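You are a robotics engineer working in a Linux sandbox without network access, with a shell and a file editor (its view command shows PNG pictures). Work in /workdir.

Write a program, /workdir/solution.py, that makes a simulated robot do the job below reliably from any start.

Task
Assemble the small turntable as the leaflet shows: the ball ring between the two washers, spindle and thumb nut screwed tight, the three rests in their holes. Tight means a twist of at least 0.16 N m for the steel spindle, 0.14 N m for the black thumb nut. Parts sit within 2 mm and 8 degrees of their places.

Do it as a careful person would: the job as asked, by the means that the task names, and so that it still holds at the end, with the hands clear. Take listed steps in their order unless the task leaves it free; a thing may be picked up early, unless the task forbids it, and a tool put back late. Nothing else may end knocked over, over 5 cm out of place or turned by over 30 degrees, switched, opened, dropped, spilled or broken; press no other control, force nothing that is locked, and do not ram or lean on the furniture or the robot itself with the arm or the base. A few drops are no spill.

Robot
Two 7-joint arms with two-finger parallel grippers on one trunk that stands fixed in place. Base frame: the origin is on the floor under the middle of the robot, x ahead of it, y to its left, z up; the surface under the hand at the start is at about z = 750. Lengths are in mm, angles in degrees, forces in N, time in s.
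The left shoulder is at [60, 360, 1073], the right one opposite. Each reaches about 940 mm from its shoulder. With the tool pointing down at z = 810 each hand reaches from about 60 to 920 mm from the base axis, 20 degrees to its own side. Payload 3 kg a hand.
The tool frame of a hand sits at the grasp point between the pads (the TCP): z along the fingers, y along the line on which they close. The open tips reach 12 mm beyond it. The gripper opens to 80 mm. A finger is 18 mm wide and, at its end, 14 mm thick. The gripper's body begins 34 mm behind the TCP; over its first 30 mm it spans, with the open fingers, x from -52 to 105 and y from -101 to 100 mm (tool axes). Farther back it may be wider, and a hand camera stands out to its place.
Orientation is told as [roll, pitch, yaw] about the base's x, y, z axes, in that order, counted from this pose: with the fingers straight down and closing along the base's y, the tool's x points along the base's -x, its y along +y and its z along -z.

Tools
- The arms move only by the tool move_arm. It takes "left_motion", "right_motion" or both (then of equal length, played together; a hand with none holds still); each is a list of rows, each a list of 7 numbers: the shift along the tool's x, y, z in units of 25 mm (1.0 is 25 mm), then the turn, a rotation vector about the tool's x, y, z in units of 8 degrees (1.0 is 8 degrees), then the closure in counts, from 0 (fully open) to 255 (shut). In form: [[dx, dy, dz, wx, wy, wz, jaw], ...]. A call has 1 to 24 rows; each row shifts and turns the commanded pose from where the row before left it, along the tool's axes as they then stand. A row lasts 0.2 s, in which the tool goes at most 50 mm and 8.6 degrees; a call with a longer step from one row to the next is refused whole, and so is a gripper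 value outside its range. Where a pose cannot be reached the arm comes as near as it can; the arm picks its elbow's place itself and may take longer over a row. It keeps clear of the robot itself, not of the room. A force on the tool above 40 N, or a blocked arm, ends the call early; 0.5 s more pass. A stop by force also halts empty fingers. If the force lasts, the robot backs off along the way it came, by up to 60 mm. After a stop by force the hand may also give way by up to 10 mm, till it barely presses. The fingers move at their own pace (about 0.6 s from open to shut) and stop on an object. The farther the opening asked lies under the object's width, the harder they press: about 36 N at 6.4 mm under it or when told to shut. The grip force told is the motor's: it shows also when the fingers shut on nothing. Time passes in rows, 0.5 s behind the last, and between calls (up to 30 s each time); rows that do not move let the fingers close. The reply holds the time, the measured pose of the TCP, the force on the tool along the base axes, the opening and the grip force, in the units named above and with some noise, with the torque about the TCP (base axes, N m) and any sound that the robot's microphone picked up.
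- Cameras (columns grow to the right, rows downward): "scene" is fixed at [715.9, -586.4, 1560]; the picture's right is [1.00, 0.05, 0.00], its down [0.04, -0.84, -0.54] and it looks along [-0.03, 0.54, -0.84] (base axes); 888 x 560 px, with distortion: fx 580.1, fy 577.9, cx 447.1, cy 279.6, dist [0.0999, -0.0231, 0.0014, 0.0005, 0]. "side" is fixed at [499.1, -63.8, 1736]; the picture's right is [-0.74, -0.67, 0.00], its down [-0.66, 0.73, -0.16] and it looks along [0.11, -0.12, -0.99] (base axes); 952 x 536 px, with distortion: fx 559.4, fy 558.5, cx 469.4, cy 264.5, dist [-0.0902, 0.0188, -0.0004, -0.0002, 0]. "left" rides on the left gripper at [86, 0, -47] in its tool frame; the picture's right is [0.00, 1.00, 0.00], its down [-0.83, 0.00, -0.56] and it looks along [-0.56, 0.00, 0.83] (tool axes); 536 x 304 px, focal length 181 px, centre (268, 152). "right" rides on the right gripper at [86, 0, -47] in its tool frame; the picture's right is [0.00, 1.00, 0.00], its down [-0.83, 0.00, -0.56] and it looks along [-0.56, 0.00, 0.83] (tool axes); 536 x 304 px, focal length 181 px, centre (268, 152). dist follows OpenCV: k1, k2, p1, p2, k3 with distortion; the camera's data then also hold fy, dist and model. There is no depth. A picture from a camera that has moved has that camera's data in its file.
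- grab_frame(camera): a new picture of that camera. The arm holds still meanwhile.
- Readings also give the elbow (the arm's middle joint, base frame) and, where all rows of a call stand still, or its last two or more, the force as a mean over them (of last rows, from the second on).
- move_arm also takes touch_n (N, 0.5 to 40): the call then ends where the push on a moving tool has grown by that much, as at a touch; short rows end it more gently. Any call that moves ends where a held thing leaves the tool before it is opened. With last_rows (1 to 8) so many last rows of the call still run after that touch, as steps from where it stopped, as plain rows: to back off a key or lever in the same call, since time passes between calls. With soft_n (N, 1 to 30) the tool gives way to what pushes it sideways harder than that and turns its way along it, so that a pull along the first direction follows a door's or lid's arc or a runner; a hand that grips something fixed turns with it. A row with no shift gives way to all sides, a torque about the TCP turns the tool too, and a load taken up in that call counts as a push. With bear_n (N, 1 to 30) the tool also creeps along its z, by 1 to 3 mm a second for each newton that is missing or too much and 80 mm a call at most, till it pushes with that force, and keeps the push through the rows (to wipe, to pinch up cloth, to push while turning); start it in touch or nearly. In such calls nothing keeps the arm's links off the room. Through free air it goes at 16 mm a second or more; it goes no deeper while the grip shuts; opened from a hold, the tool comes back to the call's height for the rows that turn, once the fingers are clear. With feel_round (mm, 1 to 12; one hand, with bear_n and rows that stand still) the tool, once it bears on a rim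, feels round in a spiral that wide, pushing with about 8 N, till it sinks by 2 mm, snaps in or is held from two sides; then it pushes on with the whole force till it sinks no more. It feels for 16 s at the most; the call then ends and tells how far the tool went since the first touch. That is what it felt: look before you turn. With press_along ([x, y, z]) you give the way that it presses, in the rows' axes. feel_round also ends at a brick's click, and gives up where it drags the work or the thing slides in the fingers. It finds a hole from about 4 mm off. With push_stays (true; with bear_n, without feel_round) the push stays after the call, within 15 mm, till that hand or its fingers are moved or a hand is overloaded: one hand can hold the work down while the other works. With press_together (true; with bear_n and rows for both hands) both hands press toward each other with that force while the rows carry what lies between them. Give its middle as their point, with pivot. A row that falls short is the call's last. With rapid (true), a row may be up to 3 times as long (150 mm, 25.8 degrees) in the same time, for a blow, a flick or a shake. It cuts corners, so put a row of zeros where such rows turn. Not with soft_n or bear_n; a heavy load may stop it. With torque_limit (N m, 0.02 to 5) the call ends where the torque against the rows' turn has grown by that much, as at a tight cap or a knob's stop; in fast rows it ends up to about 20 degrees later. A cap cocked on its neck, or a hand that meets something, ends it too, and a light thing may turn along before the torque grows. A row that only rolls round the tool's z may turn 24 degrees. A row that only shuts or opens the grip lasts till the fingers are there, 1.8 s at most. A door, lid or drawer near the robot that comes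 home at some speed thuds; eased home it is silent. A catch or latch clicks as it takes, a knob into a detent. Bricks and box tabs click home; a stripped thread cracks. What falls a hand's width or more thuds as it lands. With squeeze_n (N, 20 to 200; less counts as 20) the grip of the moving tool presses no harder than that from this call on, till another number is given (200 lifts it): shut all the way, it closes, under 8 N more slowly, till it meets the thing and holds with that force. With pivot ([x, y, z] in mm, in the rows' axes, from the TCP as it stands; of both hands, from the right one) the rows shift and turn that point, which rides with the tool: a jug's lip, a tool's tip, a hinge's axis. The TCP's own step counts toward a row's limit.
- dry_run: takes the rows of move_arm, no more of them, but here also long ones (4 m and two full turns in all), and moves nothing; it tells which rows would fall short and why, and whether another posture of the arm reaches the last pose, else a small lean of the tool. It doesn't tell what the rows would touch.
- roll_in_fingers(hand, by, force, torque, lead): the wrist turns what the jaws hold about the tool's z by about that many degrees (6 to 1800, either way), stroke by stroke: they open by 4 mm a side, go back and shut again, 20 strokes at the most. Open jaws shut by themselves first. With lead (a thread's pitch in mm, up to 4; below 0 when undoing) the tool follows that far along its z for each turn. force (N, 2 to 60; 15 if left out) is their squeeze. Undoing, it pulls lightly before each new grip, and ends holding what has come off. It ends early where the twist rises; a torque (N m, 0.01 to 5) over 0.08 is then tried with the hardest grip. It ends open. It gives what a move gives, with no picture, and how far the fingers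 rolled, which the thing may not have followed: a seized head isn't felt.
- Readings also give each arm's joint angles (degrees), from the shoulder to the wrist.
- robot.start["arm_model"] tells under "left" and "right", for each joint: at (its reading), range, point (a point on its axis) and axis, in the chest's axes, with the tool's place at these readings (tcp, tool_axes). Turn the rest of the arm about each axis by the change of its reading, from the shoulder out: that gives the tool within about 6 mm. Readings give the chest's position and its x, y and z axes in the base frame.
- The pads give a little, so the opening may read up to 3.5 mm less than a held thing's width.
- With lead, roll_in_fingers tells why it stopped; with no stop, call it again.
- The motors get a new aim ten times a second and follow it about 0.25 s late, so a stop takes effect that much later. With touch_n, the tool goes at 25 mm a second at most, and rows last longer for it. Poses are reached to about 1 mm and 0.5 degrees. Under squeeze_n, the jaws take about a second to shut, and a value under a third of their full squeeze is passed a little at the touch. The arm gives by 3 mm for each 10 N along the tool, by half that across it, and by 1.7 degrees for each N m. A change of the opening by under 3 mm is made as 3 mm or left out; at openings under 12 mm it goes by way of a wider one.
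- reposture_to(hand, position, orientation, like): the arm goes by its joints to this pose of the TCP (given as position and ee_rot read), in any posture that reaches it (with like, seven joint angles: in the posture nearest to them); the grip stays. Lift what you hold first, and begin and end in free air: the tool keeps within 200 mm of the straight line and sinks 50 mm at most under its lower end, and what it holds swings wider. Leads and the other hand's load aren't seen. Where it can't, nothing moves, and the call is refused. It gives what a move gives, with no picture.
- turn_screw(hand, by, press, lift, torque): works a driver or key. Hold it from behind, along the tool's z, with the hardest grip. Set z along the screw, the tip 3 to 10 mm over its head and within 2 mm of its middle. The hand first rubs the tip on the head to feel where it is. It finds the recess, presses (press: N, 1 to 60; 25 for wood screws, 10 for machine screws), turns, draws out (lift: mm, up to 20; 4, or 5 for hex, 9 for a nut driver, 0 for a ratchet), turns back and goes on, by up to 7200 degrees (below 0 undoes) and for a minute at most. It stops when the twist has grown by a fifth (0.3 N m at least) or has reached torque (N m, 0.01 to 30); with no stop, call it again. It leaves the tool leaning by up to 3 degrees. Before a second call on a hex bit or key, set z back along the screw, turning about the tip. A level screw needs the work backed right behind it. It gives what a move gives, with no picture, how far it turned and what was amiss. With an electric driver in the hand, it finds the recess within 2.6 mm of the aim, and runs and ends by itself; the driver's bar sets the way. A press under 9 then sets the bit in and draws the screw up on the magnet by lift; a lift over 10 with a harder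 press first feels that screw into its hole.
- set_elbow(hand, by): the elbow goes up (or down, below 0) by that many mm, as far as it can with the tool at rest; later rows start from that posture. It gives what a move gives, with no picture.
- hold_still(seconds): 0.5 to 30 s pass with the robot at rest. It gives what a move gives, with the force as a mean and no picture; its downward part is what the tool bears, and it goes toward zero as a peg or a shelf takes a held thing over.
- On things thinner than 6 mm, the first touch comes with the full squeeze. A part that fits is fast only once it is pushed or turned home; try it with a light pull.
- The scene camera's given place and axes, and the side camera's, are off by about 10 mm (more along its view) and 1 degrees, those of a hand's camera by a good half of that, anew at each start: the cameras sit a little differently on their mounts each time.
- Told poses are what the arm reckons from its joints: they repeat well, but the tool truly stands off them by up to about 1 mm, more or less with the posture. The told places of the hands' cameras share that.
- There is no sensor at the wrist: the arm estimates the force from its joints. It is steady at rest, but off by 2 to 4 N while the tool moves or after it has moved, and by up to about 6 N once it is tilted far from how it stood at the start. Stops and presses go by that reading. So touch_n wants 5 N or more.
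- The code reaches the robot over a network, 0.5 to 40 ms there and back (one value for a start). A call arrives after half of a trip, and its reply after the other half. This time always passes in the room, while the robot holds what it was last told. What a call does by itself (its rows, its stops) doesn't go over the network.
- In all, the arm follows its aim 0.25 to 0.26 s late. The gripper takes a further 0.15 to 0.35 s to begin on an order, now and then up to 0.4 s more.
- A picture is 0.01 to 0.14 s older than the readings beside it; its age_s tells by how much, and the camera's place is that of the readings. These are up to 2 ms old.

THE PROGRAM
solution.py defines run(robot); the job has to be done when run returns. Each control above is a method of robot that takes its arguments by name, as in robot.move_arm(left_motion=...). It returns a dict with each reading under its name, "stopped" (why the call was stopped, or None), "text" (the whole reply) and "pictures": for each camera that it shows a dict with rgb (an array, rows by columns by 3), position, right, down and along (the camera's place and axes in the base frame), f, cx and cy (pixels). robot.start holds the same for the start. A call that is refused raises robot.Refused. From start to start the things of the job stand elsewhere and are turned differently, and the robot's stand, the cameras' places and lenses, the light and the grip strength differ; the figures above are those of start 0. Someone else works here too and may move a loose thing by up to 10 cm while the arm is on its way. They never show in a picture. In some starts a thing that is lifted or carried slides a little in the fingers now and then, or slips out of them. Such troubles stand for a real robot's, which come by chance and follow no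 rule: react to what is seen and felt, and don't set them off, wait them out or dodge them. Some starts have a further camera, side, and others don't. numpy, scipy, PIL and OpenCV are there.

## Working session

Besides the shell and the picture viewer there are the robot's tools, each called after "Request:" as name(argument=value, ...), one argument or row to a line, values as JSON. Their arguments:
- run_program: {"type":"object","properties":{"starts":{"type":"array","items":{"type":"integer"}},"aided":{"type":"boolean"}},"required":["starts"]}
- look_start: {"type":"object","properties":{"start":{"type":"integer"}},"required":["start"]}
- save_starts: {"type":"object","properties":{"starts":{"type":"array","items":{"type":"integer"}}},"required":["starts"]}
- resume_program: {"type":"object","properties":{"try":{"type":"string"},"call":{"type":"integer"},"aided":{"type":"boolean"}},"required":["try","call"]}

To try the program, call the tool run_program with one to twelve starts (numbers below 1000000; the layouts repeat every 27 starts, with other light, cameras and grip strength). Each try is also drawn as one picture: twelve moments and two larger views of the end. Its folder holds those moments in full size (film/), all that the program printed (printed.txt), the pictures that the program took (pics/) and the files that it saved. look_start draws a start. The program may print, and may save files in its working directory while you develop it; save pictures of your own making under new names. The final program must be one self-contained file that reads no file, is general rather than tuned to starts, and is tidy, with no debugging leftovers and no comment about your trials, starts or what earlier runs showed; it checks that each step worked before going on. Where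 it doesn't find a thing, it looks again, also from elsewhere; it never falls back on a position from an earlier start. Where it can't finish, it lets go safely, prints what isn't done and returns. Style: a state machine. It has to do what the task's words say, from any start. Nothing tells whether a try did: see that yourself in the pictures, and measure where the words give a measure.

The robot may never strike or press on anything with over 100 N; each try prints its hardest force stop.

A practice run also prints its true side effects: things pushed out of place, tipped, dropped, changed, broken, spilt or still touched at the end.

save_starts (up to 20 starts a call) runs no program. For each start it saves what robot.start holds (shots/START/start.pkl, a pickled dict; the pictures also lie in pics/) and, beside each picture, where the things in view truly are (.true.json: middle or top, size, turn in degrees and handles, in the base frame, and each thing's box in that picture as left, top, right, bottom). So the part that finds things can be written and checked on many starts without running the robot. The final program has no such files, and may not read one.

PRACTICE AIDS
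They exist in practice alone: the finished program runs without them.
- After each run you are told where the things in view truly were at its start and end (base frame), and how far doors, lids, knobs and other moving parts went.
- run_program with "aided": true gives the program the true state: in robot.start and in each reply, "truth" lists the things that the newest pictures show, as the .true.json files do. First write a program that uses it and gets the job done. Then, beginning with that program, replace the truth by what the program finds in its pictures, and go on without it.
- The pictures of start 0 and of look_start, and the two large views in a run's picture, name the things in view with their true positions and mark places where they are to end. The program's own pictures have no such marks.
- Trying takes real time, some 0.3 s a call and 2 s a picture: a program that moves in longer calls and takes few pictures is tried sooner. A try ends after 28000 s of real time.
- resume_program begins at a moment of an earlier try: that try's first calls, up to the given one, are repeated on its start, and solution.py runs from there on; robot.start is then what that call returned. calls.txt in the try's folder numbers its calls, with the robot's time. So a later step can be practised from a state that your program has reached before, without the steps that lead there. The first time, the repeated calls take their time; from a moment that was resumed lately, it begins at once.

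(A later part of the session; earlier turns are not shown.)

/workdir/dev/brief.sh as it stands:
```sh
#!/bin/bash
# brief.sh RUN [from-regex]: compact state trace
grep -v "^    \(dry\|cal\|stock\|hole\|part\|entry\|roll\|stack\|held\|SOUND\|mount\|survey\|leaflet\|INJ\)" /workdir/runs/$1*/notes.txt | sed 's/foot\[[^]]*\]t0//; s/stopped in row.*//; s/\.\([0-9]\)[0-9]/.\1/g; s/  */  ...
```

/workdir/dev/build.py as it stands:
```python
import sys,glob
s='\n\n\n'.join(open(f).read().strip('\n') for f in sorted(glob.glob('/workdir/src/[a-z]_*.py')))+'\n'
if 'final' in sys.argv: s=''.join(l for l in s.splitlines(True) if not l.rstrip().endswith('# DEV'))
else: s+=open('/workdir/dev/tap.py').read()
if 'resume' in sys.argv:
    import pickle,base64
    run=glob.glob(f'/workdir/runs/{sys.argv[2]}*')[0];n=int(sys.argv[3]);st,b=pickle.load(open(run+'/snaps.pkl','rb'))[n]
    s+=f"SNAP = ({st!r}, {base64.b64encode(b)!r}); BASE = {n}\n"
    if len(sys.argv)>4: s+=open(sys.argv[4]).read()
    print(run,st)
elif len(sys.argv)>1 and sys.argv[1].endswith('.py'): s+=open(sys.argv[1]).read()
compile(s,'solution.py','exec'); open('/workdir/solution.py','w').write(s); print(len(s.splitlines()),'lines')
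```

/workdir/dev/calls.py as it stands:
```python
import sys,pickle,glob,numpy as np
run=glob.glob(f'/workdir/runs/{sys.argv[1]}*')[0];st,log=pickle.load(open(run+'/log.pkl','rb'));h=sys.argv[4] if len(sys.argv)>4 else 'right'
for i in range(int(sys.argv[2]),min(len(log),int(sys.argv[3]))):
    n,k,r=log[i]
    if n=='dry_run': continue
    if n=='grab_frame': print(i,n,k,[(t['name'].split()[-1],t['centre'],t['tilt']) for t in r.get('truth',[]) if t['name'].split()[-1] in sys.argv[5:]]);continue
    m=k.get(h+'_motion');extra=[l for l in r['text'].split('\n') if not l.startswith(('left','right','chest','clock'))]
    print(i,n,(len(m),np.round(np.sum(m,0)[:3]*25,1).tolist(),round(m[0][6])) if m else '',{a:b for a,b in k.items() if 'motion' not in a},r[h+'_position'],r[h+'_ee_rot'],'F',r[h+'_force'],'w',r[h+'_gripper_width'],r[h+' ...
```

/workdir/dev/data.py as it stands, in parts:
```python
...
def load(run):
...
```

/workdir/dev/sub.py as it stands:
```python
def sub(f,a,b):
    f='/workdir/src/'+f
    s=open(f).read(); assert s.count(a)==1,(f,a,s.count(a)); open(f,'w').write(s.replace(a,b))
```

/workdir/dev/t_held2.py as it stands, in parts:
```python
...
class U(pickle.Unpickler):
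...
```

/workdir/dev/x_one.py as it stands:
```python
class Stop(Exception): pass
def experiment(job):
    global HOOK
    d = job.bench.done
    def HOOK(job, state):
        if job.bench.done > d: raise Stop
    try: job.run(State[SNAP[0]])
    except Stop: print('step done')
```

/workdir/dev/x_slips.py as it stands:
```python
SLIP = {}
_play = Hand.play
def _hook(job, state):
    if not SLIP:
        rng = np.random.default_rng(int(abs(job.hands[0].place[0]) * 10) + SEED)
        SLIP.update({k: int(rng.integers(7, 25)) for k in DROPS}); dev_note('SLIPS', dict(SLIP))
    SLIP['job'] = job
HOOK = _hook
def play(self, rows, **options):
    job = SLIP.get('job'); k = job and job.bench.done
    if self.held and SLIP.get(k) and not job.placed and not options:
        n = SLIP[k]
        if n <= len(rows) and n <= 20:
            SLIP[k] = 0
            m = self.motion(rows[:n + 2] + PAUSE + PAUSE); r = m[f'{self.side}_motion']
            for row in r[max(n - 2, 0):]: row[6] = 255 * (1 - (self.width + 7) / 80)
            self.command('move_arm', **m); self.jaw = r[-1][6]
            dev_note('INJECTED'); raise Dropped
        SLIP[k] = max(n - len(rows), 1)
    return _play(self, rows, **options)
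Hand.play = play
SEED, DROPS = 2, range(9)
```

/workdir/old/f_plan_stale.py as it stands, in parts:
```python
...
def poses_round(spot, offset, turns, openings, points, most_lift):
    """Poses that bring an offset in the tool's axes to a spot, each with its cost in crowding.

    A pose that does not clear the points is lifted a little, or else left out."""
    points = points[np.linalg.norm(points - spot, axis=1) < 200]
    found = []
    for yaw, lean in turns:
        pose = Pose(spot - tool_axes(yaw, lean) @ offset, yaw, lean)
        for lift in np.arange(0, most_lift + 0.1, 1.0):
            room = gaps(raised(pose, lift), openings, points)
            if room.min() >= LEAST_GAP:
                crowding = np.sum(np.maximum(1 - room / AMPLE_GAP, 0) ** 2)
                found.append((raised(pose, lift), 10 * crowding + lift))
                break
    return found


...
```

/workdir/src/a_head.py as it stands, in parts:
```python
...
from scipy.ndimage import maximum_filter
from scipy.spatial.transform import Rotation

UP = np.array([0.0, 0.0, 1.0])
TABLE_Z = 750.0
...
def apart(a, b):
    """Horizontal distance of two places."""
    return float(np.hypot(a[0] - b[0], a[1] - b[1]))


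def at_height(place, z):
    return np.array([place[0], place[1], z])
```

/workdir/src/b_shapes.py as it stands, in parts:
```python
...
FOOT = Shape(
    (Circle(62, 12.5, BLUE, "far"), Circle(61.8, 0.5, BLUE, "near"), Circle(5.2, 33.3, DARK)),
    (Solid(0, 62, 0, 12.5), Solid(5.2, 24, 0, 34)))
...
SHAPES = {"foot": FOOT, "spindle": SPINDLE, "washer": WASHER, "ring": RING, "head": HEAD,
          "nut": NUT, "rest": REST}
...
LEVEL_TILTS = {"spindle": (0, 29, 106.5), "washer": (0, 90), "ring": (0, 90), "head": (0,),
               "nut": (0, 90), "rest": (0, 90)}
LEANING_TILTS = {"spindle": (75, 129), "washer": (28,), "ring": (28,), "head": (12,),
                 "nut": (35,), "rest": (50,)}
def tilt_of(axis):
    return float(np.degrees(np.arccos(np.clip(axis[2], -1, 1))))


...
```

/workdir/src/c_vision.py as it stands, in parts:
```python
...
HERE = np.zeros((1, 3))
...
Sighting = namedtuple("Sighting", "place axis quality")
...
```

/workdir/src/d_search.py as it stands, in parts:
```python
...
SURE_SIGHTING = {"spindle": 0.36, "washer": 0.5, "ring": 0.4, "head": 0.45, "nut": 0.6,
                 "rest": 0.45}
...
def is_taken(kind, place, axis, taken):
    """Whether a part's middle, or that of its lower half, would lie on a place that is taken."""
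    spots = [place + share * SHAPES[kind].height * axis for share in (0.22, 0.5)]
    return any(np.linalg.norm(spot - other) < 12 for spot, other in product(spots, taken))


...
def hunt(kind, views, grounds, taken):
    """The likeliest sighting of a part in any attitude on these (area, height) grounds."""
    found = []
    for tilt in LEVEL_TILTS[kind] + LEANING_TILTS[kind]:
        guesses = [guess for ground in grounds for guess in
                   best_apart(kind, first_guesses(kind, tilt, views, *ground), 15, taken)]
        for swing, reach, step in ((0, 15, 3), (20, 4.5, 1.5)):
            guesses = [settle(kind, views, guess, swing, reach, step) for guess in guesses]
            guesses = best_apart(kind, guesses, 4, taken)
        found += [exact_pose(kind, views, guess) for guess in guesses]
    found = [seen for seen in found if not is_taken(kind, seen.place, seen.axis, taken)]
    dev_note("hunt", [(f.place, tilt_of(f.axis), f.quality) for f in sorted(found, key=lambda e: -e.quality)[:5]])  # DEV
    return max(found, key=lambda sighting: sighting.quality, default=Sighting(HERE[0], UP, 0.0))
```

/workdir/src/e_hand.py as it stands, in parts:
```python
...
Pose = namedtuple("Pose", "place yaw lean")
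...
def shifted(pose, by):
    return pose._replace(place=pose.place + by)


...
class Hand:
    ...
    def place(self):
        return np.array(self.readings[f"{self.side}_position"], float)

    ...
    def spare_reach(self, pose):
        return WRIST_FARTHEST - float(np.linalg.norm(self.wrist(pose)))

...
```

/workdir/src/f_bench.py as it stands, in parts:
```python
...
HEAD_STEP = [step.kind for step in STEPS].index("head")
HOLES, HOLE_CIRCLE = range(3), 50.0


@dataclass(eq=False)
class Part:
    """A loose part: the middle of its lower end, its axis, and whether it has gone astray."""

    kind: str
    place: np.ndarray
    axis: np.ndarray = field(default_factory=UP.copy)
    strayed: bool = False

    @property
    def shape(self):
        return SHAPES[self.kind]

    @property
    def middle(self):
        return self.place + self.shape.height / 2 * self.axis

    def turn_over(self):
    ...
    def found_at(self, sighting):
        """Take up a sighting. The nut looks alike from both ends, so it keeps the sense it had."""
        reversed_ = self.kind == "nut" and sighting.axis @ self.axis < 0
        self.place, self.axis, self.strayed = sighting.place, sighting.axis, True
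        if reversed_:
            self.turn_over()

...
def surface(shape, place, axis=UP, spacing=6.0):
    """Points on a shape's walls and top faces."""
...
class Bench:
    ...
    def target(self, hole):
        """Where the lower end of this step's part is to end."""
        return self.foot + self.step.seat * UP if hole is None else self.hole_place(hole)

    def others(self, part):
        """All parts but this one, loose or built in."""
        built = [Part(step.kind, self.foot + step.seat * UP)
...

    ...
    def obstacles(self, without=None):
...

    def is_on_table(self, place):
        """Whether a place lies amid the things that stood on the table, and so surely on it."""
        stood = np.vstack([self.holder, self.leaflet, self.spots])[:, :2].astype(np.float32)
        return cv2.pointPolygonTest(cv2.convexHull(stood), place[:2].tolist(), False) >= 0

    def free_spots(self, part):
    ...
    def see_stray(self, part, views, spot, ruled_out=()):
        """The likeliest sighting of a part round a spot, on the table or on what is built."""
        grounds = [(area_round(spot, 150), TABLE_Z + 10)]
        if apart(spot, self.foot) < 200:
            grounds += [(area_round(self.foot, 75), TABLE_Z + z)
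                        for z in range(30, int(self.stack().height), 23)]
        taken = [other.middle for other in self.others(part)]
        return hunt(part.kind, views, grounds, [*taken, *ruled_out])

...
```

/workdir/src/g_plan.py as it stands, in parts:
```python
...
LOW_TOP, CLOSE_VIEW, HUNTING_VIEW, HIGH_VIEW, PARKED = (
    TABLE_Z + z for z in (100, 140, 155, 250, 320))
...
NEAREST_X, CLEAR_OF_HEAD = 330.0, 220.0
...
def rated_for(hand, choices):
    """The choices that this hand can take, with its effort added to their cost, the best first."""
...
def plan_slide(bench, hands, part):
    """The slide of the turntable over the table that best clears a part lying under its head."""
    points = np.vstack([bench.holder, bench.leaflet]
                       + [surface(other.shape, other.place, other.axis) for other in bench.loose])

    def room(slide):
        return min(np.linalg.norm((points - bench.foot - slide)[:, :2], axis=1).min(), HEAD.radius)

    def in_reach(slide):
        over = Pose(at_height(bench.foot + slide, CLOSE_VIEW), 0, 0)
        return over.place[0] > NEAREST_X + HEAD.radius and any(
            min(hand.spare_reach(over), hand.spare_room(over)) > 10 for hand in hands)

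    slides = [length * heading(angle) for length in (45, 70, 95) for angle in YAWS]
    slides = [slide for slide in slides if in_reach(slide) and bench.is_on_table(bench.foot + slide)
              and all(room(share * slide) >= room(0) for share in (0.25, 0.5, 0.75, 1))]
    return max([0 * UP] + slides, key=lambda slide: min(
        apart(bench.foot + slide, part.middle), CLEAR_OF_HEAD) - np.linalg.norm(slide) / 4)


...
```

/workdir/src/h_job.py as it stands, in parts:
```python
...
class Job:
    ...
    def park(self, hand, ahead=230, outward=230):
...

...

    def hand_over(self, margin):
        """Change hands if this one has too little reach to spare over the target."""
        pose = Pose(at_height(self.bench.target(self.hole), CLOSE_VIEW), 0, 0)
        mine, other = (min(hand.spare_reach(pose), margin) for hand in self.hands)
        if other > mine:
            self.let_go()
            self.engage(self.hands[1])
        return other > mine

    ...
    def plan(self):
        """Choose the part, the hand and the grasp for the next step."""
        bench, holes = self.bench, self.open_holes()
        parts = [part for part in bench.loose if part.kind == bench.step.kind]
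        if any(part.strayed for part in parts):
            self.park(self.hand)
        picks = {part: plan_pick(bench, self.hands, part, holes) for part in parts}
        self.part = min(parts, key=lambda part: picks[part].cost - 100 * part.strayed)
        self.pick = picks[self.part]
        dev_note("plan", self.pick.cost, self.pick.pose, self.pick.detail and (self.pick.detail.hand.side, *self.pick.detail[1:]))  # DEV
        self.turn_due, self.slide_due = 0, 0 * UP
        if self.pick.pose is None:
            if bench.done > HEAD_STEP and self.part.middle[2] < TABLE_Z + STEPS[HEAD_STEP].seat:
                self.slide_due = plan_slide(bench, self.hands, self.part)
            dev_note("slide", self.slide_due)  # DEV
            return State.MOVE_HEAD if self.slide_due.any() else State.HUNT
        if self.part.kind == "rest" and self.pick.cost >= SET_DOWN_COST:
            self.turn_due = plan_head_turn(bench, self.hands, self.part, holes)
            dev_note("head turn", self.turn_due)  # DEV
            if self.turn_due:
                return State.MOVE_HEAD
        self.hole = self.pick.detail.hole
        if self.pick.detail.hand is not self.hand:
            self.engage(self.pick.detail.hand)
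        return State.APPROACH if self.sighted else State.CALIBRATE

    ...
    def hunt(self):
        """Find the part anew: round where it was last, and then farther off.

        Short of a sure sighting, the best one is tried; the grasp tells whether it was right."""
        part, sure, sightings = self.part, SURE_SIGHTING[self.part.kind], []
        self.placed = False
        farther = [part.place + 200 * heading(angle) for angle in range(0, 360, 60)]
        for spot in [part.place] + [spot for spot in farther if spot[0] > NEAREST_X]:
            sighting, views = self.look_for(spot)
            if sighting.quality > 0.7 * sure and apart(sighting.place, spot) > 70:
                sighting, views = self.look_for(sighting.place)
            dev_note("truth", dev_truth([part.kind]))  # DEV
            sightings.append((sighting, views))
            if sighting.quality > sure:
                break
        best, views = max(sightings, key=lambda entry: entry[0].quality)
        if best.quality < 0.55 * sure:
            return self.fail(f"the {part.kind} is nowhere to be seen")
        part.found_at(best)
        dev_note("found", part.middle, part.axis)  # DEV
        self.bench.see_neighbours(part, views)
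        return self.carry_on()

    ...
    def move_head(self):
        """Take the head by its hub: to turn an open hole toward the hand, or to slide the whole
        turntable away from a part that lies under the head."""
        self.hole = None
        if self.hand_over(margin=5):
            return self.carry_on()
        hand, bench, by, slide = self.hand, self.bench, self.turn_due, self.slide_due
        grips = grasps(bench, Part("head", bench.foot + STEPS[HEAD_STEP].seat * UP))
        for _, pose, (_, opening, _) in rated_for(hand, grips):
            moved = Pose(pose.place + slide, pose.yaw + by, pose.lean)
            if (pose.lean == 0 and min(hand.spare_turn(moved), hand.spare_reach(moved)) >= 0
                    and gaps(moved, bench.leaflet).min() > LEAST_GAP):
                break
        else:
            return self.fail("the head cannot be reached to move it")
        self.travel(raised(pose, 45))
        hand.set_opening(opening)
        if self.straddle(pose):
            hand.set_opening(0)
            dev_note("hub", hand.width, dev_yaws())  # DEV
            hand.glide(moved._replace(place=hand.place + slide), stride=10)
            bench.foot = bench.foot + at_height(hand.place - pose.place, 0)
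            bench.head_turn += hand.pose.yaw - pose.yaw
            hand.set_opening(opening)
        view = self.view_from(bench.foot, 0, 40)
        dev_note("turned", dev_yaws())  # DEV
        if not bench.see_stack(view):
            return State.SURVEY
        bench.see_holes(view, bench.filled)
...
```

```bash
cd /workdir; python - <<'E'
exec(open('dev/sub.py').read())
sub('a_head.py','from scipy.spatial.transform','from scipy.spatial import KDTree\nfrom scipy.spatial.transform')
sub('b_shapes.py','''"ring": (28,), "head": (12,),''','''"ring": (28,), "head": (12, 42),''')
sub('d_search.py','''    spots = [place + share * SHAPES[kind].height * axis for share in (0.22, 0.5)]
    return any(np.linalg.norm(spot - other) < 12 for spot, other in product(spots, taken))''',
'''    spots = [place + share * SHAPES[kind].height * axis for share in (0.22, 0.5)]
    return any(np.linalg.norm((spot - other) * [1, 1, 1 if spot[2] > other[2] else 0.6]) < 12
               for spot, other in product(spots, taken))''')
sub('d_search.py','''would lie on a place that is taken."""''','''would lie on or under a taken place."""''')
sub('d_search.py','''"""The likeliest sighting of a part in any attitude on these''','''"""Sightings of a part in any attitude on these''')
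sub('d_search.py','''    return max(found, key=lambda sighting: sighting.quality, default=Sighting(HERE[0], UP, 0.0))''','''    return found''')
sub('f_bench.py','''    strayed: bool = False
''','''    strayed: bool = False
    doubtful: bool = False
''')
sub('f_bench.py','''        if reversed_:
''','''        self.doubtful = sighting.quality < SURE_SIGHTING[self.kind]
        if reversed_:
''')
sub('f_bench.py','''    def is_on_table(self, place):
        """Whether a place lies amid the things that stood on the table, and so surely on it."""
        stood = np.vstack([self.holder, self.leaflet, self.spots])[:, :2].astype(np.float32)
        return cv2.pointPolygonTest(cv2.convexHull(stood), place[:2].tolist(), False) >= 0
''','''    def beyond(self, place):
        """How far a place lies outside the patch where things stood, which is surely table."""
        stood = np.vstack([self.holder, self.leaflet, self.spots])[:, :2].astype(np.float32)
        return max(0.0, -cv2.pointPolygonTest(cv2.convexHull(stood), place[:2].tolist(), True))

    def likelihood(self, part, sighting):
        """A part lies level on the table or else rests on something, and seldom gets far out."""
        points = surface(part.shape, sighting.place, sighting.axis)
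        oddness = min(abs(tilt - tilt_of(sighting.axis)) for tilt in LEVEL_TILTS[part.kind])
        level = oddness < 15 and abs(points[:, 2].min() - TABLE_Z) < 10
        borne = level or KDTree(self.obstacles(part)).query(points)[0].min() < 10
        return (1.0 if borne else 0.4) * max(0.0, 1 - (self.beyond(sighting.place) / FAR_OUT) ** 2)
''')
sub('f_bench.py','''HOLES, HOLE_CIRCLE = range(3), 50.0
''','''HOLES, HOLE_CIRCLE = range(3), 50.0

# No part is looked for so far outside the patch where things stood.
FAR_OUT = 260.0
''')
sub('f_bench.py','''        return hunt(part.kind, views, grounds, [*taken, *ruled_out])''','''        found = [seen._replace(quality=seen.quality * self.likelihood(part, seen))
                 for seen in hunt(part.kind, views, grounds, [*taken, *ruled_out])]
        return max(found, key=lambda seen: seen.quality, default=Sighting(spot, UP, 0.0))''')
sub('g_plan.py','''in_reach(slide) and bench.is_on_table(bench.foot + slide)''','''in_reach(slide) and not bench.beyond(bench.foot + slide)''')
sub('h_job.py','''    def hand_over(self, margin):
        """Change hands if this one has too little reach to spare over the target."""
        pose = Pose(at_height(self.bench.target(self.hole), CLOSE_VIEW), 0, 0)
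        mine, other = (min(hand.spare_reach(pose), margin) for hand in self.hands)
''','''    def hand_over(self, margin, slide=0):
        """Change hands if this one has too little reach to spare over the target, or its slide."""
        pose = Pose(at_height(self.bench.target(self.hole), CLOSE_VIEW), 0, 0)
        mine, other = (min(hand.spare_reach(pose), hand.spare_reach(shifted(pose, slide)), margin)
                       for hand in self.hands)
''')
sub('h_job.py','''        if any(part.strayed for part in parts):
            self.park(self.hand)
''','''        # A part that is on the turntable, or may be, has to come before the others of its kind.
        parts = [part for part in parts
                 if part.doubtful or apart(part.middle, bench.foot) < FOOT.radius] or parts
        if any(part.strayed for part in parts):
            self.park(self.hand)
''')
sub('h_job.py','''        for spot in [part.place] + [spot for spot in farther if spot[0] > NEAREST_X]:
''','''        for spot in [part.place] + [spot for spot in farther if spot[0] > NEAREST_X
                                    and self.bench.beyond(spot) < FAR_OUT - 100]:
''')
sub('h_job.py','''            if sighting.quality > sure:
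                break
        best, views = max(sightings, key=lambda entry: entry[0].quality)
''','''            if sighting.quality > sure:
                break
        best, views = max(sightings, key=lambda entry: entry[0].quality + sure * (
            (entry[0].quality > sure) - apart(entry[0].place, part.place) / 1500))
''')
sub('h_job.py','''        self.hole = None
        if self.hand_over(margin=5):
''','''        self.hole = None
        if self.hand_over(margin=5, slide=self.slide_due):
''')
sub('h_job.py','''        for _, pose, (_, opening, _) in rated_for(hand, grips):
            moved = Pose(pose.place + slide, pose.yaw + by, pose.lean)
''','''        for share, (_, pose, (_, opening, _)) in product((1, 0.7, 0.4), rated_for(hand, grips)):
            moved = Pose(pose.place + share * slide, pose.yaw + share * by, pose.lean)
''')
sub('h_job.py','''place=hand.place + slide), stride=10)''','''place=hand.place + share * slide), stride=10)''')
E
python dev/build.py; cat dev/t_spots.py | head -12; python - <<'E'
import pickle
st,log=pickle.load(open('/workdir/runs/058_start3017/log.pkl','rb'))
for i,(n,k,r) in enumerate(log):
    s=r.get('stopped') or ''
    if 'force' in s.lower() and 'touch' not in s and 'push' not in s: print(i,n,{a:b for a,b in k.items() if 'motion' not in a},r['right_position'],s[:120])
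E
```

```text
2105 lines
exec(open('/workdir/dev/t_held2.py').read().split("if __name__")[0])
def job_at(run,call):
    run=glob.glob(f'/workdir/runs/{run}*')[0];st,log=pickle.load(open(run+'/log.pkl','rb'));snaps=pickle.load(open(run+'/snaps.pkl','rb'));base=min(snaps)
    rd=dict(st)
    for n,k,r in log[:call-base]:
        if 'left_position' in r: rd.update(r)
    u=U(io.BytesIO(snaps[call][1]));u.readings=rd;return u.load()
if __name__=='__main__':
  for run in sorted(glob.glob('/workdir/runs/049*')+glob.glob('/workdir/runs/042*')):
    n=int(re.search(r'#(\d+) \S+ 0 spindle APPROACH',open(run+'/notes.txt').read())[1]);job=job_at(run.split('/')[-1],n);b=job.bench
    part=[p for p in b.loose if p.kind=='spindle'][0];pts=b.obstacles(part)
    out=[]
52 move_arm {'touch_n': 7} [493.6, -407.5, 825.4] stopped in row 4 (right hand): the force on the tool changed by as much as was asked; the commanded pose now lies on the
122 move_arm {'touch_n': 9} [491.5, -407.3, 812.2] stopped in row 17 (right hand): the force on the tool changed by as much as was asked; the commanded pose now lies on th
175 move_arm {'touch_n': 9} [491.9, -407.1, 818.4] stopped in row 15 (right hand): the force on the tool changed by as much as was asked; the commanded pose now lies on th
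249 move_arm {'touch_n': 9} [492.0, -406.8, 822.4] stopped in row 14 (right hand): the force on the tool changed by as much as was asked; the commanded pose now lies on th
297 move_arm {'touch_n': 12} [491.3, -406.3, 839.9] stopped in row 15 (right hand): the force on the tool changed by as much as was asked; the commanded pose now lies on th
308 move_arm {} [335.6, -433.8, 764.4] stopped in row 1 (right hand): the force on the tool passed its limit at 40 N (the readings are from after the stop); th
372 move_arm {'touch_n': 7} [536.3, -329.1, 848.4] stopped in row 8 (right hand): the force on the tool changed by as much as was asked; the commanded pose now lies on the
506 move_arm {'touch_n': 7} [535.8, -329.6, 856.5] stopped in row 3 (right hand): the force on the tool changed by as much as was asked; the commanded pose now lies on the
```

```bash
cd /workdir; python dev/calls.py 058_start3017 305 311 right | cut -c1-215; W=150 dev/brief.sh 058_start3017 | awk '/^#(29[0-9]|30[0-9]) /{p=1} /^#3[2-9][0-9] /{p=0} p' | grep -v hunt | head -14; cat > dev/t_like.py <<'E'
exec(open('/workdir/dev/t_spots.py').read().split("if __name__=='__main__':\n  for run")[0])
n=0
for run in sorted(glob.glob('/workdir/runs/049*')+glob.glob('/workdir/runs/058*')):
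    st,log=pickle.load(open(run+'/log.pkl','rb'));snaps=pickle.load(open(run+'/snaps.pkl','rb'));keys=sorted(snaps)
    for k,nxt in zip(keys,keys[1:]):
        if snaps[k][0]=='GRASP' and snaps[nxt][0] in('ALIGN',):
            u=U(io.BytesIO(snaps[k][1]));u.readings=dict(st);job=u.load();p=job.part
            if p.strayed:
                n+=1;l=job.bench.likelihood(p,Sighting(p.place,p.axis,1));t=is_taken(p.kind,p.place,p.axis,[o.middle for o in job.bench.others(p)])
                if l<0.9 or t: print(run[-13:],k,p.kind,np.round(p.middle),round(tilt_of(p.axis)),round(l,2),round(job.bench.beyond(p.place)),t)
    del log
print(n)
E
timeout 550 python dev/t_like.py
```

```text
305 grab_frame {'camera': 'right'} []
306 move_arm (3, [-6.2, 0.8, 24.4], 115) {} [335.8, -433.9, 789.3] [0.2, 14.9, 15.2] F [2.9, -1.0, -0.1] w 44.4 0.0 
307 move_arm (9, [-6.3, -0.1, 23.8], 115) {'touch_n': 8} [335.9, -433.9, 764.9] [0.2, 14.9, 15.2] F [1.5, -2.9, -0.8] w 44.4 0.1 
308 move_arm (1, [0.0, 0.0, 0.0], 255) {} [335.6, -433.8, 764.4] [0.1, 14.9, 15.2] F [1.5, -2.9, -1.4] w 54.3 0.1 stops so far: 1, the hardest at 40 N stopped in row 1 (right hand): the force on the tool passed its 
309 move_arm (1, [0.0, 0.0, 0.0], 115) {} [335.5, -433.8, 764.4] [0.1, 14.9, 15.2] F [1.4, -2.5, -1.3] w 44.4 0.1 stops so far: 1, the hardest at 40 N
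310 move_arm (6, [31.7, 0.0, -119.2], 115) {} [335.5, -434.8, 887.7] [0.2, 15.0, 15.3] F [2.0, -0.4, -1.9] w 44.4 0.1 stops so far: 1, the hardest at 40 N
#291 t734 4 head SEAT head[492, -407, 874]t0
 seat True [-0.0 0.4 0.0] (2.0 -1.5 -5.1) 
#299 t746 4 head INSPECT head[492, -407, 821]t0
#302 t749 5 nut PLAN nut[334, -436, 755]t0
 plan 33.2 ([ 336.5 -434.5 764.7] 15.0 -15) (right (28 44.0 5.5) None)
#302 t749 5 nut APPROACH 
#306 t755 5 nut GRASP nut[334, -436, 755]t0
 grasp [-0.3 0.0 -0.3] 54.3 0.1
#310 t760 5 nut HUNT 
 truth nut[334, -435, 755]t0
 found [ 333.6 -433.9 755.1 ] [0. 0. 1.]
#319 t776 5 nut PLAN nut[334, -435, 755]t0
 plan 34.9 ([ 332.4 -433.6 765.2] -12.8 -15) (right (28 44.0 5.5) None)
121
```

```bash
cd /workdir; python dev/build.py resume 058_start3011 114 dev/x_one.py
```

```text
/workdir/runs/058_start3011 PRESS
2114 lines
```

Request:
resume_program(
  try="058_start3011",
  call=114,
  aided=true,
)

```text
start 3011: the program ran to its end; ended at 664 s after 125 calls; force stops 0; side effects: none; picture: runs/059_start3011/film.png
truly, at the start (base frame, mm): iron turntable foot middle [583.0, -137.0, 767.0], turned 125.0 degrees; steel washer middle [695.0, -301.0, 776.0], turned -30.0 degrees; brass ball ring middle [764.0, -183.0, 777.0], turned -30.0 degrees; steel washer middle [730.0, -242.0, 776.0], turned -30.0 degrees; turntable head middle [508.0, 51.0, 761.0], turned -57.0 degrees; red pot rest middle [799.0, -271.0, 777.0], turned -30.0 degrees; red pot rest middle [776.0, -311.0, 777.0], turned -30.0 degrees; red pot rest middle [752.0, -350.0, 777.0], turned -30.0 degrees; steel spindle middle [833.0, -212.0, 791.0], turned 150.0 degrees; black thumb nut middle [414.0, -76.0, 755.0], turned -84.0 degrees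; parts holder middle [763.0, -261.0, 763.0], turned -30.0 degrees; small turntable leaflet middle [822.0, 129.0, 883.0], turned -31.0 degrees
truly, at the end (base frame, mm): iron turntable foot middle [582.0, -138.0, 767.0], turned 123.0 degrees; steel washer middle [695.0, -301.0, 776.0], turned -30.0 degrees; brass ball ring middle [764.0, -183.0, 777.0], turned -30.0 degrees; steel washer middle [583.0, -138.0, 798.0], turned 61.0 degrees; turntable head middle [508.0, 51.0, 761.0], turned -57.0 degrees; red pot rest middle [798.0, -271.0, 777.0], turned -30.0 degrees; red pot rest middle [775.0, -310.0, 777.0], turned -30.0 degrees; red pot rest middle [752.0, -350.0, 777.0], turned -30.0 degrees; steel spindle middle [582.0, -138.0, 809.0], turned -12.0 degrees; black thumb nut middle [414.0, -76.0, 755.0], turned -84.0 degrees; parts holder middle [762.0, -261.0, 763.0], turned -30.0 degrees; door middle [475.0, 899.0, 999.0], turned to 0.0 degrees (shut 0.0, open 100.0); small turntable leaflet middle [822.0, 129.0, 883.0], turned -31.0 degrees; door lever middle [679.0, 695.0, 1021.0], turned to -0.0 degrees (shut 0.0, open 40.0)
truly, parts that move: door lever turns from 0 (shut) to 40 (open) degrees: -0 at the start, -0 to -0 on the way, -0 at the end; door turns from 0 (shut) to 100 (open) degrees: 0 at the start, 0 to 0 on the way, 0 at the end
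step done
```

```bash
cd /workdir; W=110 dev/brief.sh 059_start3011 | grep -v "hunt\|truth" | head -40; python dev/build.py resume 058_start3016 435 dev/x_one.py
```

```text
#114 t391 1 washer PRESS 
 press 39.5 24.1 [ 0.7 0.9 39.5 ] 
#120 t402 1 washer PRESS 
 press 28.5 23.7 [ 0.2 -0.7 28.5 ] 
#127 t414 1 washer HUNT 
 found [ 581.5 -134.6 831.1] [-0.1 0.6 0.7]
#190 t594 1 washer PLAN washer[695, -301, 776]t0 washer[582, -135, 832]t39
 plan 47.7 ([ 581.5 -134.6 835.1] -76.9 0) (right (40 56.0 2) None)
#208 t607 1 washer APPROACH 
 stray 0.7
#212 t618 1 washer GRASP washer[695, -301, 776]t0 washer[582, -135, 832]t39
 grasp [ 0.0 -0.2 0.8] 38.1 24.8
#216 t625 1 washer ALIGN 
 goal 41.0 ([ 586.4 -137.2 811.5] 15.0 -39.2) None
#222 t632 1 washer SEAT washer[695, -301, 776]t0 washer[584, -138, 871]t1
 seat 12.1
#229 t644 1 washer PRESS 
 press 0.9 24.1 [ 0.3 -0.1 0.9 ] None
#236 t659 1 washer INSPECT washer[695, -301, 776]t0 washer[583, -138, 798]t0
#239 t664 2 ring PLAN ring[764, -183, 777]t0
/workdir/runs/058_start3016 HUNT
2114 lines
```

Request:
resume_program(
  try="058_start3016",
  call=435,
  aided=true,
)

```text
start 3016: the program ran to its end; ended at 990 s after 58 calls; force stops 0; side effects: none; picture: runs/060_start3016/film.png
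truly, at the start (base frame, mm): iron turntable foot middle [688.0, 123.0, 767.0], turned 115.0 degrees; steel washer middle [692.0, -138.0, 776.0], turned -25.0 degrees; brass ball ring middle [750.0, -15.0, 777.0], turned -25.0 degrees; steel washer middle [721.0, -76.0, 776.0], turned -25.0 degrees; turntable head middle [465.0, 163.0, 761.0], turned 145.0 degrees; red pot rest middle [792.0, -99.0, 777.0], turned -25.0 degrees; red pot rest middle [773.0, -140.0, 777.0], turned -25.0 degrees; red pot rest middle [753.0, -182.0, 777.0], turned -25.0 degrees; steel spindle middle [822.0, -37.0, 791.0], turned 155.0 degrees; black thumb nut middle [648.0, -10.0, 755.0], turned -110.0 degrees; small turntable leaflet middle [852.0, 310.0, 883.0], turned -51.0 degrees; parts holder middle [756.0, -92.0, 763.0], turned -25.0 degrees
truly, at the end (base frame, mm): iron turntable foot middle [685.0, 123.0, 767.0], turned 114.0 degrees; steel washer middle [685.0, 122.0, 808.0], turned 22.0 degrees; brass ball ring middle [685.0, 123.0, 803.0], turned -176.0 degrees; steel washer middle [685.0, 123.0, 798.0], turned 54.0 degrees; turntable head middle [685.0, 122.0, 821.0], turned -162.0 degrees; red pot rest middle [792.0, -99.0, 777.0], turned -25.0 degrees; red pot rest middle [773.0, -141.0, 777.0], turned -25.0 degrees; red pot rest middle [753.0, -182.0, 777.0], turned -25.0 degrees; steel spindle middle [685.0, 123.0, 809.0], turned -77.0 degrees; black thumb nut middle [648.0, -10.0, 755.0], turned -110.0 degrees; small turntable leaflet middle [852.0, 310.0, 883.0], turned -51.0 degrees; parts holder middle [755.0, -93.0, 763.0], turned -25.0 degrees
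step done
```

```bash
cd /workdir; W=110 dev/brief.sh 060_start3016 | head -36
```

```text
#435 t845 4 head HUNT 
 hunt (([635.3 131.7 799.6 ] 42.2 0.4) ([633.4 131.4 797.7] 35.5 0.1) ([751.2 207.9 891.3] 51.8 0.1) ([598.6 1
 truth head[628, 134, 809]t42
 hunt (([671.9 124.4 762.7] 11.4 0.1) ([745.5 78.6 870.6 ] 49.4 0.1) ([600.1 210.5 841.6] 24.0 0.1) ([678.7 13
 truth head[628, 134, 809]t42
 hunt (([634.7 130.7 799.8] 42.6 0.3) ([634.7 131.3 800.2] 42.2 0.2) ([647.1 42.5 824.3] 42.2 0.1) ([633.0 100
 hunt (([635.2 131.8 799.4] 42.1 0.5) ([630.2 133.7 796.2 ] 25.1 0.1) ([629.4 130.9 795.2] 24.2 0.1) ([731.0 1
 truth head[628, 134, 809]t42
 found [627.7 133.2 807.9] [-0.6 0.1 0.7]
#464 t939 4 head PLAN head[628, 134, 809]t42
 plan 36.6 ([623.2 134.1 822.0] -11.1 8) (left (42 58.0 17) None)
#472 t956 4 head APPROACH 
 stray 0.9
#476 t964 4 head GRASP head[628, 134, 809]t42
 grasp [-0.0 -0.1 0.0] 40.8 35.7
#480 t971 4 head ALIGN 
 goal 13.3 ([690. 124.6 835.0] 30.0 -34.3) None
#486 t978 4 head SEAT head[685, 122, 881]t0
 seat True [ 0.1 -0.1 -0.7] (-1.8 -0.5 2.9) None
#490 t986 4 head INSPECT head[685, 122, 821]t0
#493 t990 5 nut PLAN nut[648, -10, 755]t0
```

```bash
cd /workdir; python dev/build.py resume 058_start3012 403 dev/x_one.py
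```

```text
/workdir/runs/058_start3012 PLAN
2114 lines
```

Request:
resume_program(
  try="058_start3012",
  call=403,
  aided=true,
)

```text
start 3012: the program ran to its end; ended at 2140 s after 194 calls; force stops 0; side effects: none; picture: runs/061_start3012/film.png
truly, at the start (base frame, mm): iron turntable foot middle [655.0, 41.0, 767.0], turned 93.0 degrees; steel washer middle [689.0, -171.0, 776.0], turned -42.0 degrees; brass ball ring middle [780.0, -70.0, 777.0], turned -42.0 degrees; steel washer middle [735.0, -121.0, 776.0], turned -42.0 degrees; turntable head middle [533.0, 199.0, 761.0], turned 38.0 degrees; red pot rest middle [796.0, -163.0, 777.0], turned -42.0 degrees; red pot rest middle [765.0, -197.0, 777.0], turned -42.0 degrees; red pot rest middle [734.0, -231.0, 777.0], turned -42.0 degrees; steel spindle middle [842.0, -113.0, 791.0], turned 138.0 degrees; black thumb nut middle [520.0, -25.0, 755.0], turned 135.0 degrees; parts holder middle [763.0, -146.0, 763.0], turned -42.0 degrees; small turntable leaflet middle [891.0, 148.0, 883.0], turned -40.0 degrees
truly, at the end (base frame, mm): iron turntable foot middle [741.0, 61.0, 767.0], turned 83.0 degrees; steel washer middle [741.0, 61.0, 798.0], turned 122.0 degrees; brass ball ring middle [741.0, 61.0, 803.0], turned -29.0 degrees; steel washer middle [741.0, 61.0, 808.0], turned 7.0 degrees; turntable head middle [741.0, 61.0, 821.0], turned 15.0 degrees; red pot rest middle [796.0, -163.0, 777.0], turned -42.0 degrees; red pot rest middle [765.0, -197.0, 777.0], turned -42.0 degrees; red pot rest middle [734.0, -231.0, 777.0], turned -42.0 degrees; steel spindle middle [741.0, 61.0, 809.0], turned -118.0 degrees; black thumb nut middle [741.0, 61.0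, 840.0], turned 125.0 degrees; small turntable leaflet middle [891.0, 148.0, 883.0], turned -40.0 degrees; parts holder middle [763.0, -146.0, 763.0], turned -42.0 degrees
The nut turns freely at its seat; it is tried the other way up.
The nut is tight: the twist rose to 0.26 N m.
step done
```

```bash
cd /workdir; W=110 dev/brief.sh 061_start3012 | grep -v "hunt\|truth\|APPROACH\|stray" | head -50
```

```text
#403 t936 5 nut PLAN nut[595, 7, 763]t138
 plan inf None None
 slide [91.7 24.5 0. ]
#405 t942 5 nut MOVE_HEAD 
#407 t944 5 nut CALIBRATE 
#415 t961 5 nut PLAN nut[595, 7, 763]t138
 plan inf None None
 slide [91.7 24.5 0. ]
#417 t969 5 nut MOVE_HEAD 
 hub 40.6 foot[655. 40. 767.]y85.0 head[655. 40. 822.]y15.0 spindle[655. 40. 809.]y-116.0 nut[595. 7. 763.]y11
 MOVED foot ([655. 40. 767.] 85.0) [741. 61. 767.] 83.0
 turned foot[741. 61. 767.]y83.0 head[741. 61. 821.]y15.0 spindle[741. 61. 809.]y-118.0 nut[598. 7. 755.]y105.
#429 t993 5 nut HUNT 
 found [597.8 7.3 755.5] [ 0. -0. 1.]
#435 t1003 5 nut PLAN nut[598, 7, 755]t180
 plan 20.8 ([597.8 7.3 764.0] 9.2 0) (left (28 44.0 5.5) None)
#442 t1028 5 nut GRASP nut[598, 7, 755]t180
 grasp [ 0.0 -0.3 0.7] 27.0 23.9
#446 t1035 5 nut ALIGN 
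 goal 7.6 ([741.1 60.9 857.0] -15.0 -0.2) None
#449 t1039 5 nut SEAT nut[742, 61, 883]t180
 seat True [ 0.0 -0.4 -7.6] (-1.0 2.9 -0.2) 
#455 t1048 5 nut SCREW 
#480 t1416 5 nut INSPECT nut[741, 61, 840]t180
 inspect [-0.0 -0.3 0.2] 0.6 1.0
#483 t1420 5 nut SCREW 
#508 t1785 5 nut INSPECT nut[741, 60, 840]t180
 inspect [-0.3 -0.5 0.4] 1.2 1.0
#511 t1788 5 nut PLAN nut[741, 60, 840]t180
 plan 327.1 ([740.1 61.6 849.3] -30.0 30) (left (28 44.0 5.5) None)
#516 t1804 5 nut GRASP nut[741, 60, 840]t180
 grasp [ 0.1 -0.4 -0.2] 26.7 24.4
#522 t1813 5 nut ALIGN 
 goal inf None None
#522 t1813 5 nut SET_DOWN 
#529 t1825 5 nut HUNT 
 found [523.6 29.1 764.4] [-0.4 0.8 -0. ]
#536 t1839 5 nut PLAN nut[524, 29, 764]t90
 plan 233.7 ([523.6 29.0 773.6] -60.8 22) (left (28 44.0 5.5) None)
#544 t1858 5 nut GRASP nut[524, 29, 764]t90
 grasp [-0.4 0.2 0.2] 26.4 24.2
#548 t1865 5 nut ALIGN 
 goal inf None None
#548 t1865 5 nut SET_DOWN 
#555 t1878 5 nut HUNT 
 found [517.6 -23.7 755.6] [ 0. -0. 1.]
#562 t1892 5 nut PLAN nut[518, -24, 755]t0
 plan 19.9 ([517.6 -23.7 764.1] -34.2 0) (left (28 44.0 5.5) None)
#569 t1913 5 nut GRASP nut[518, -24, 755]t0
 grasp [-0.4 0.2 0.4] 26.7 25.0
```

```bash
cd /workdir; sed -i 's/^SEED, DROPS = 2,/SEED, DROPS = 3,/' dev/x_slips.py; python dev/build.py dev/x_slips.py; rm -rf old/src_c; cp -r src old/src_c; df -h /workdir | tail -1
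```

```text
2127 lines
/dev/vda        252G  7.5G   74G  10% /
```

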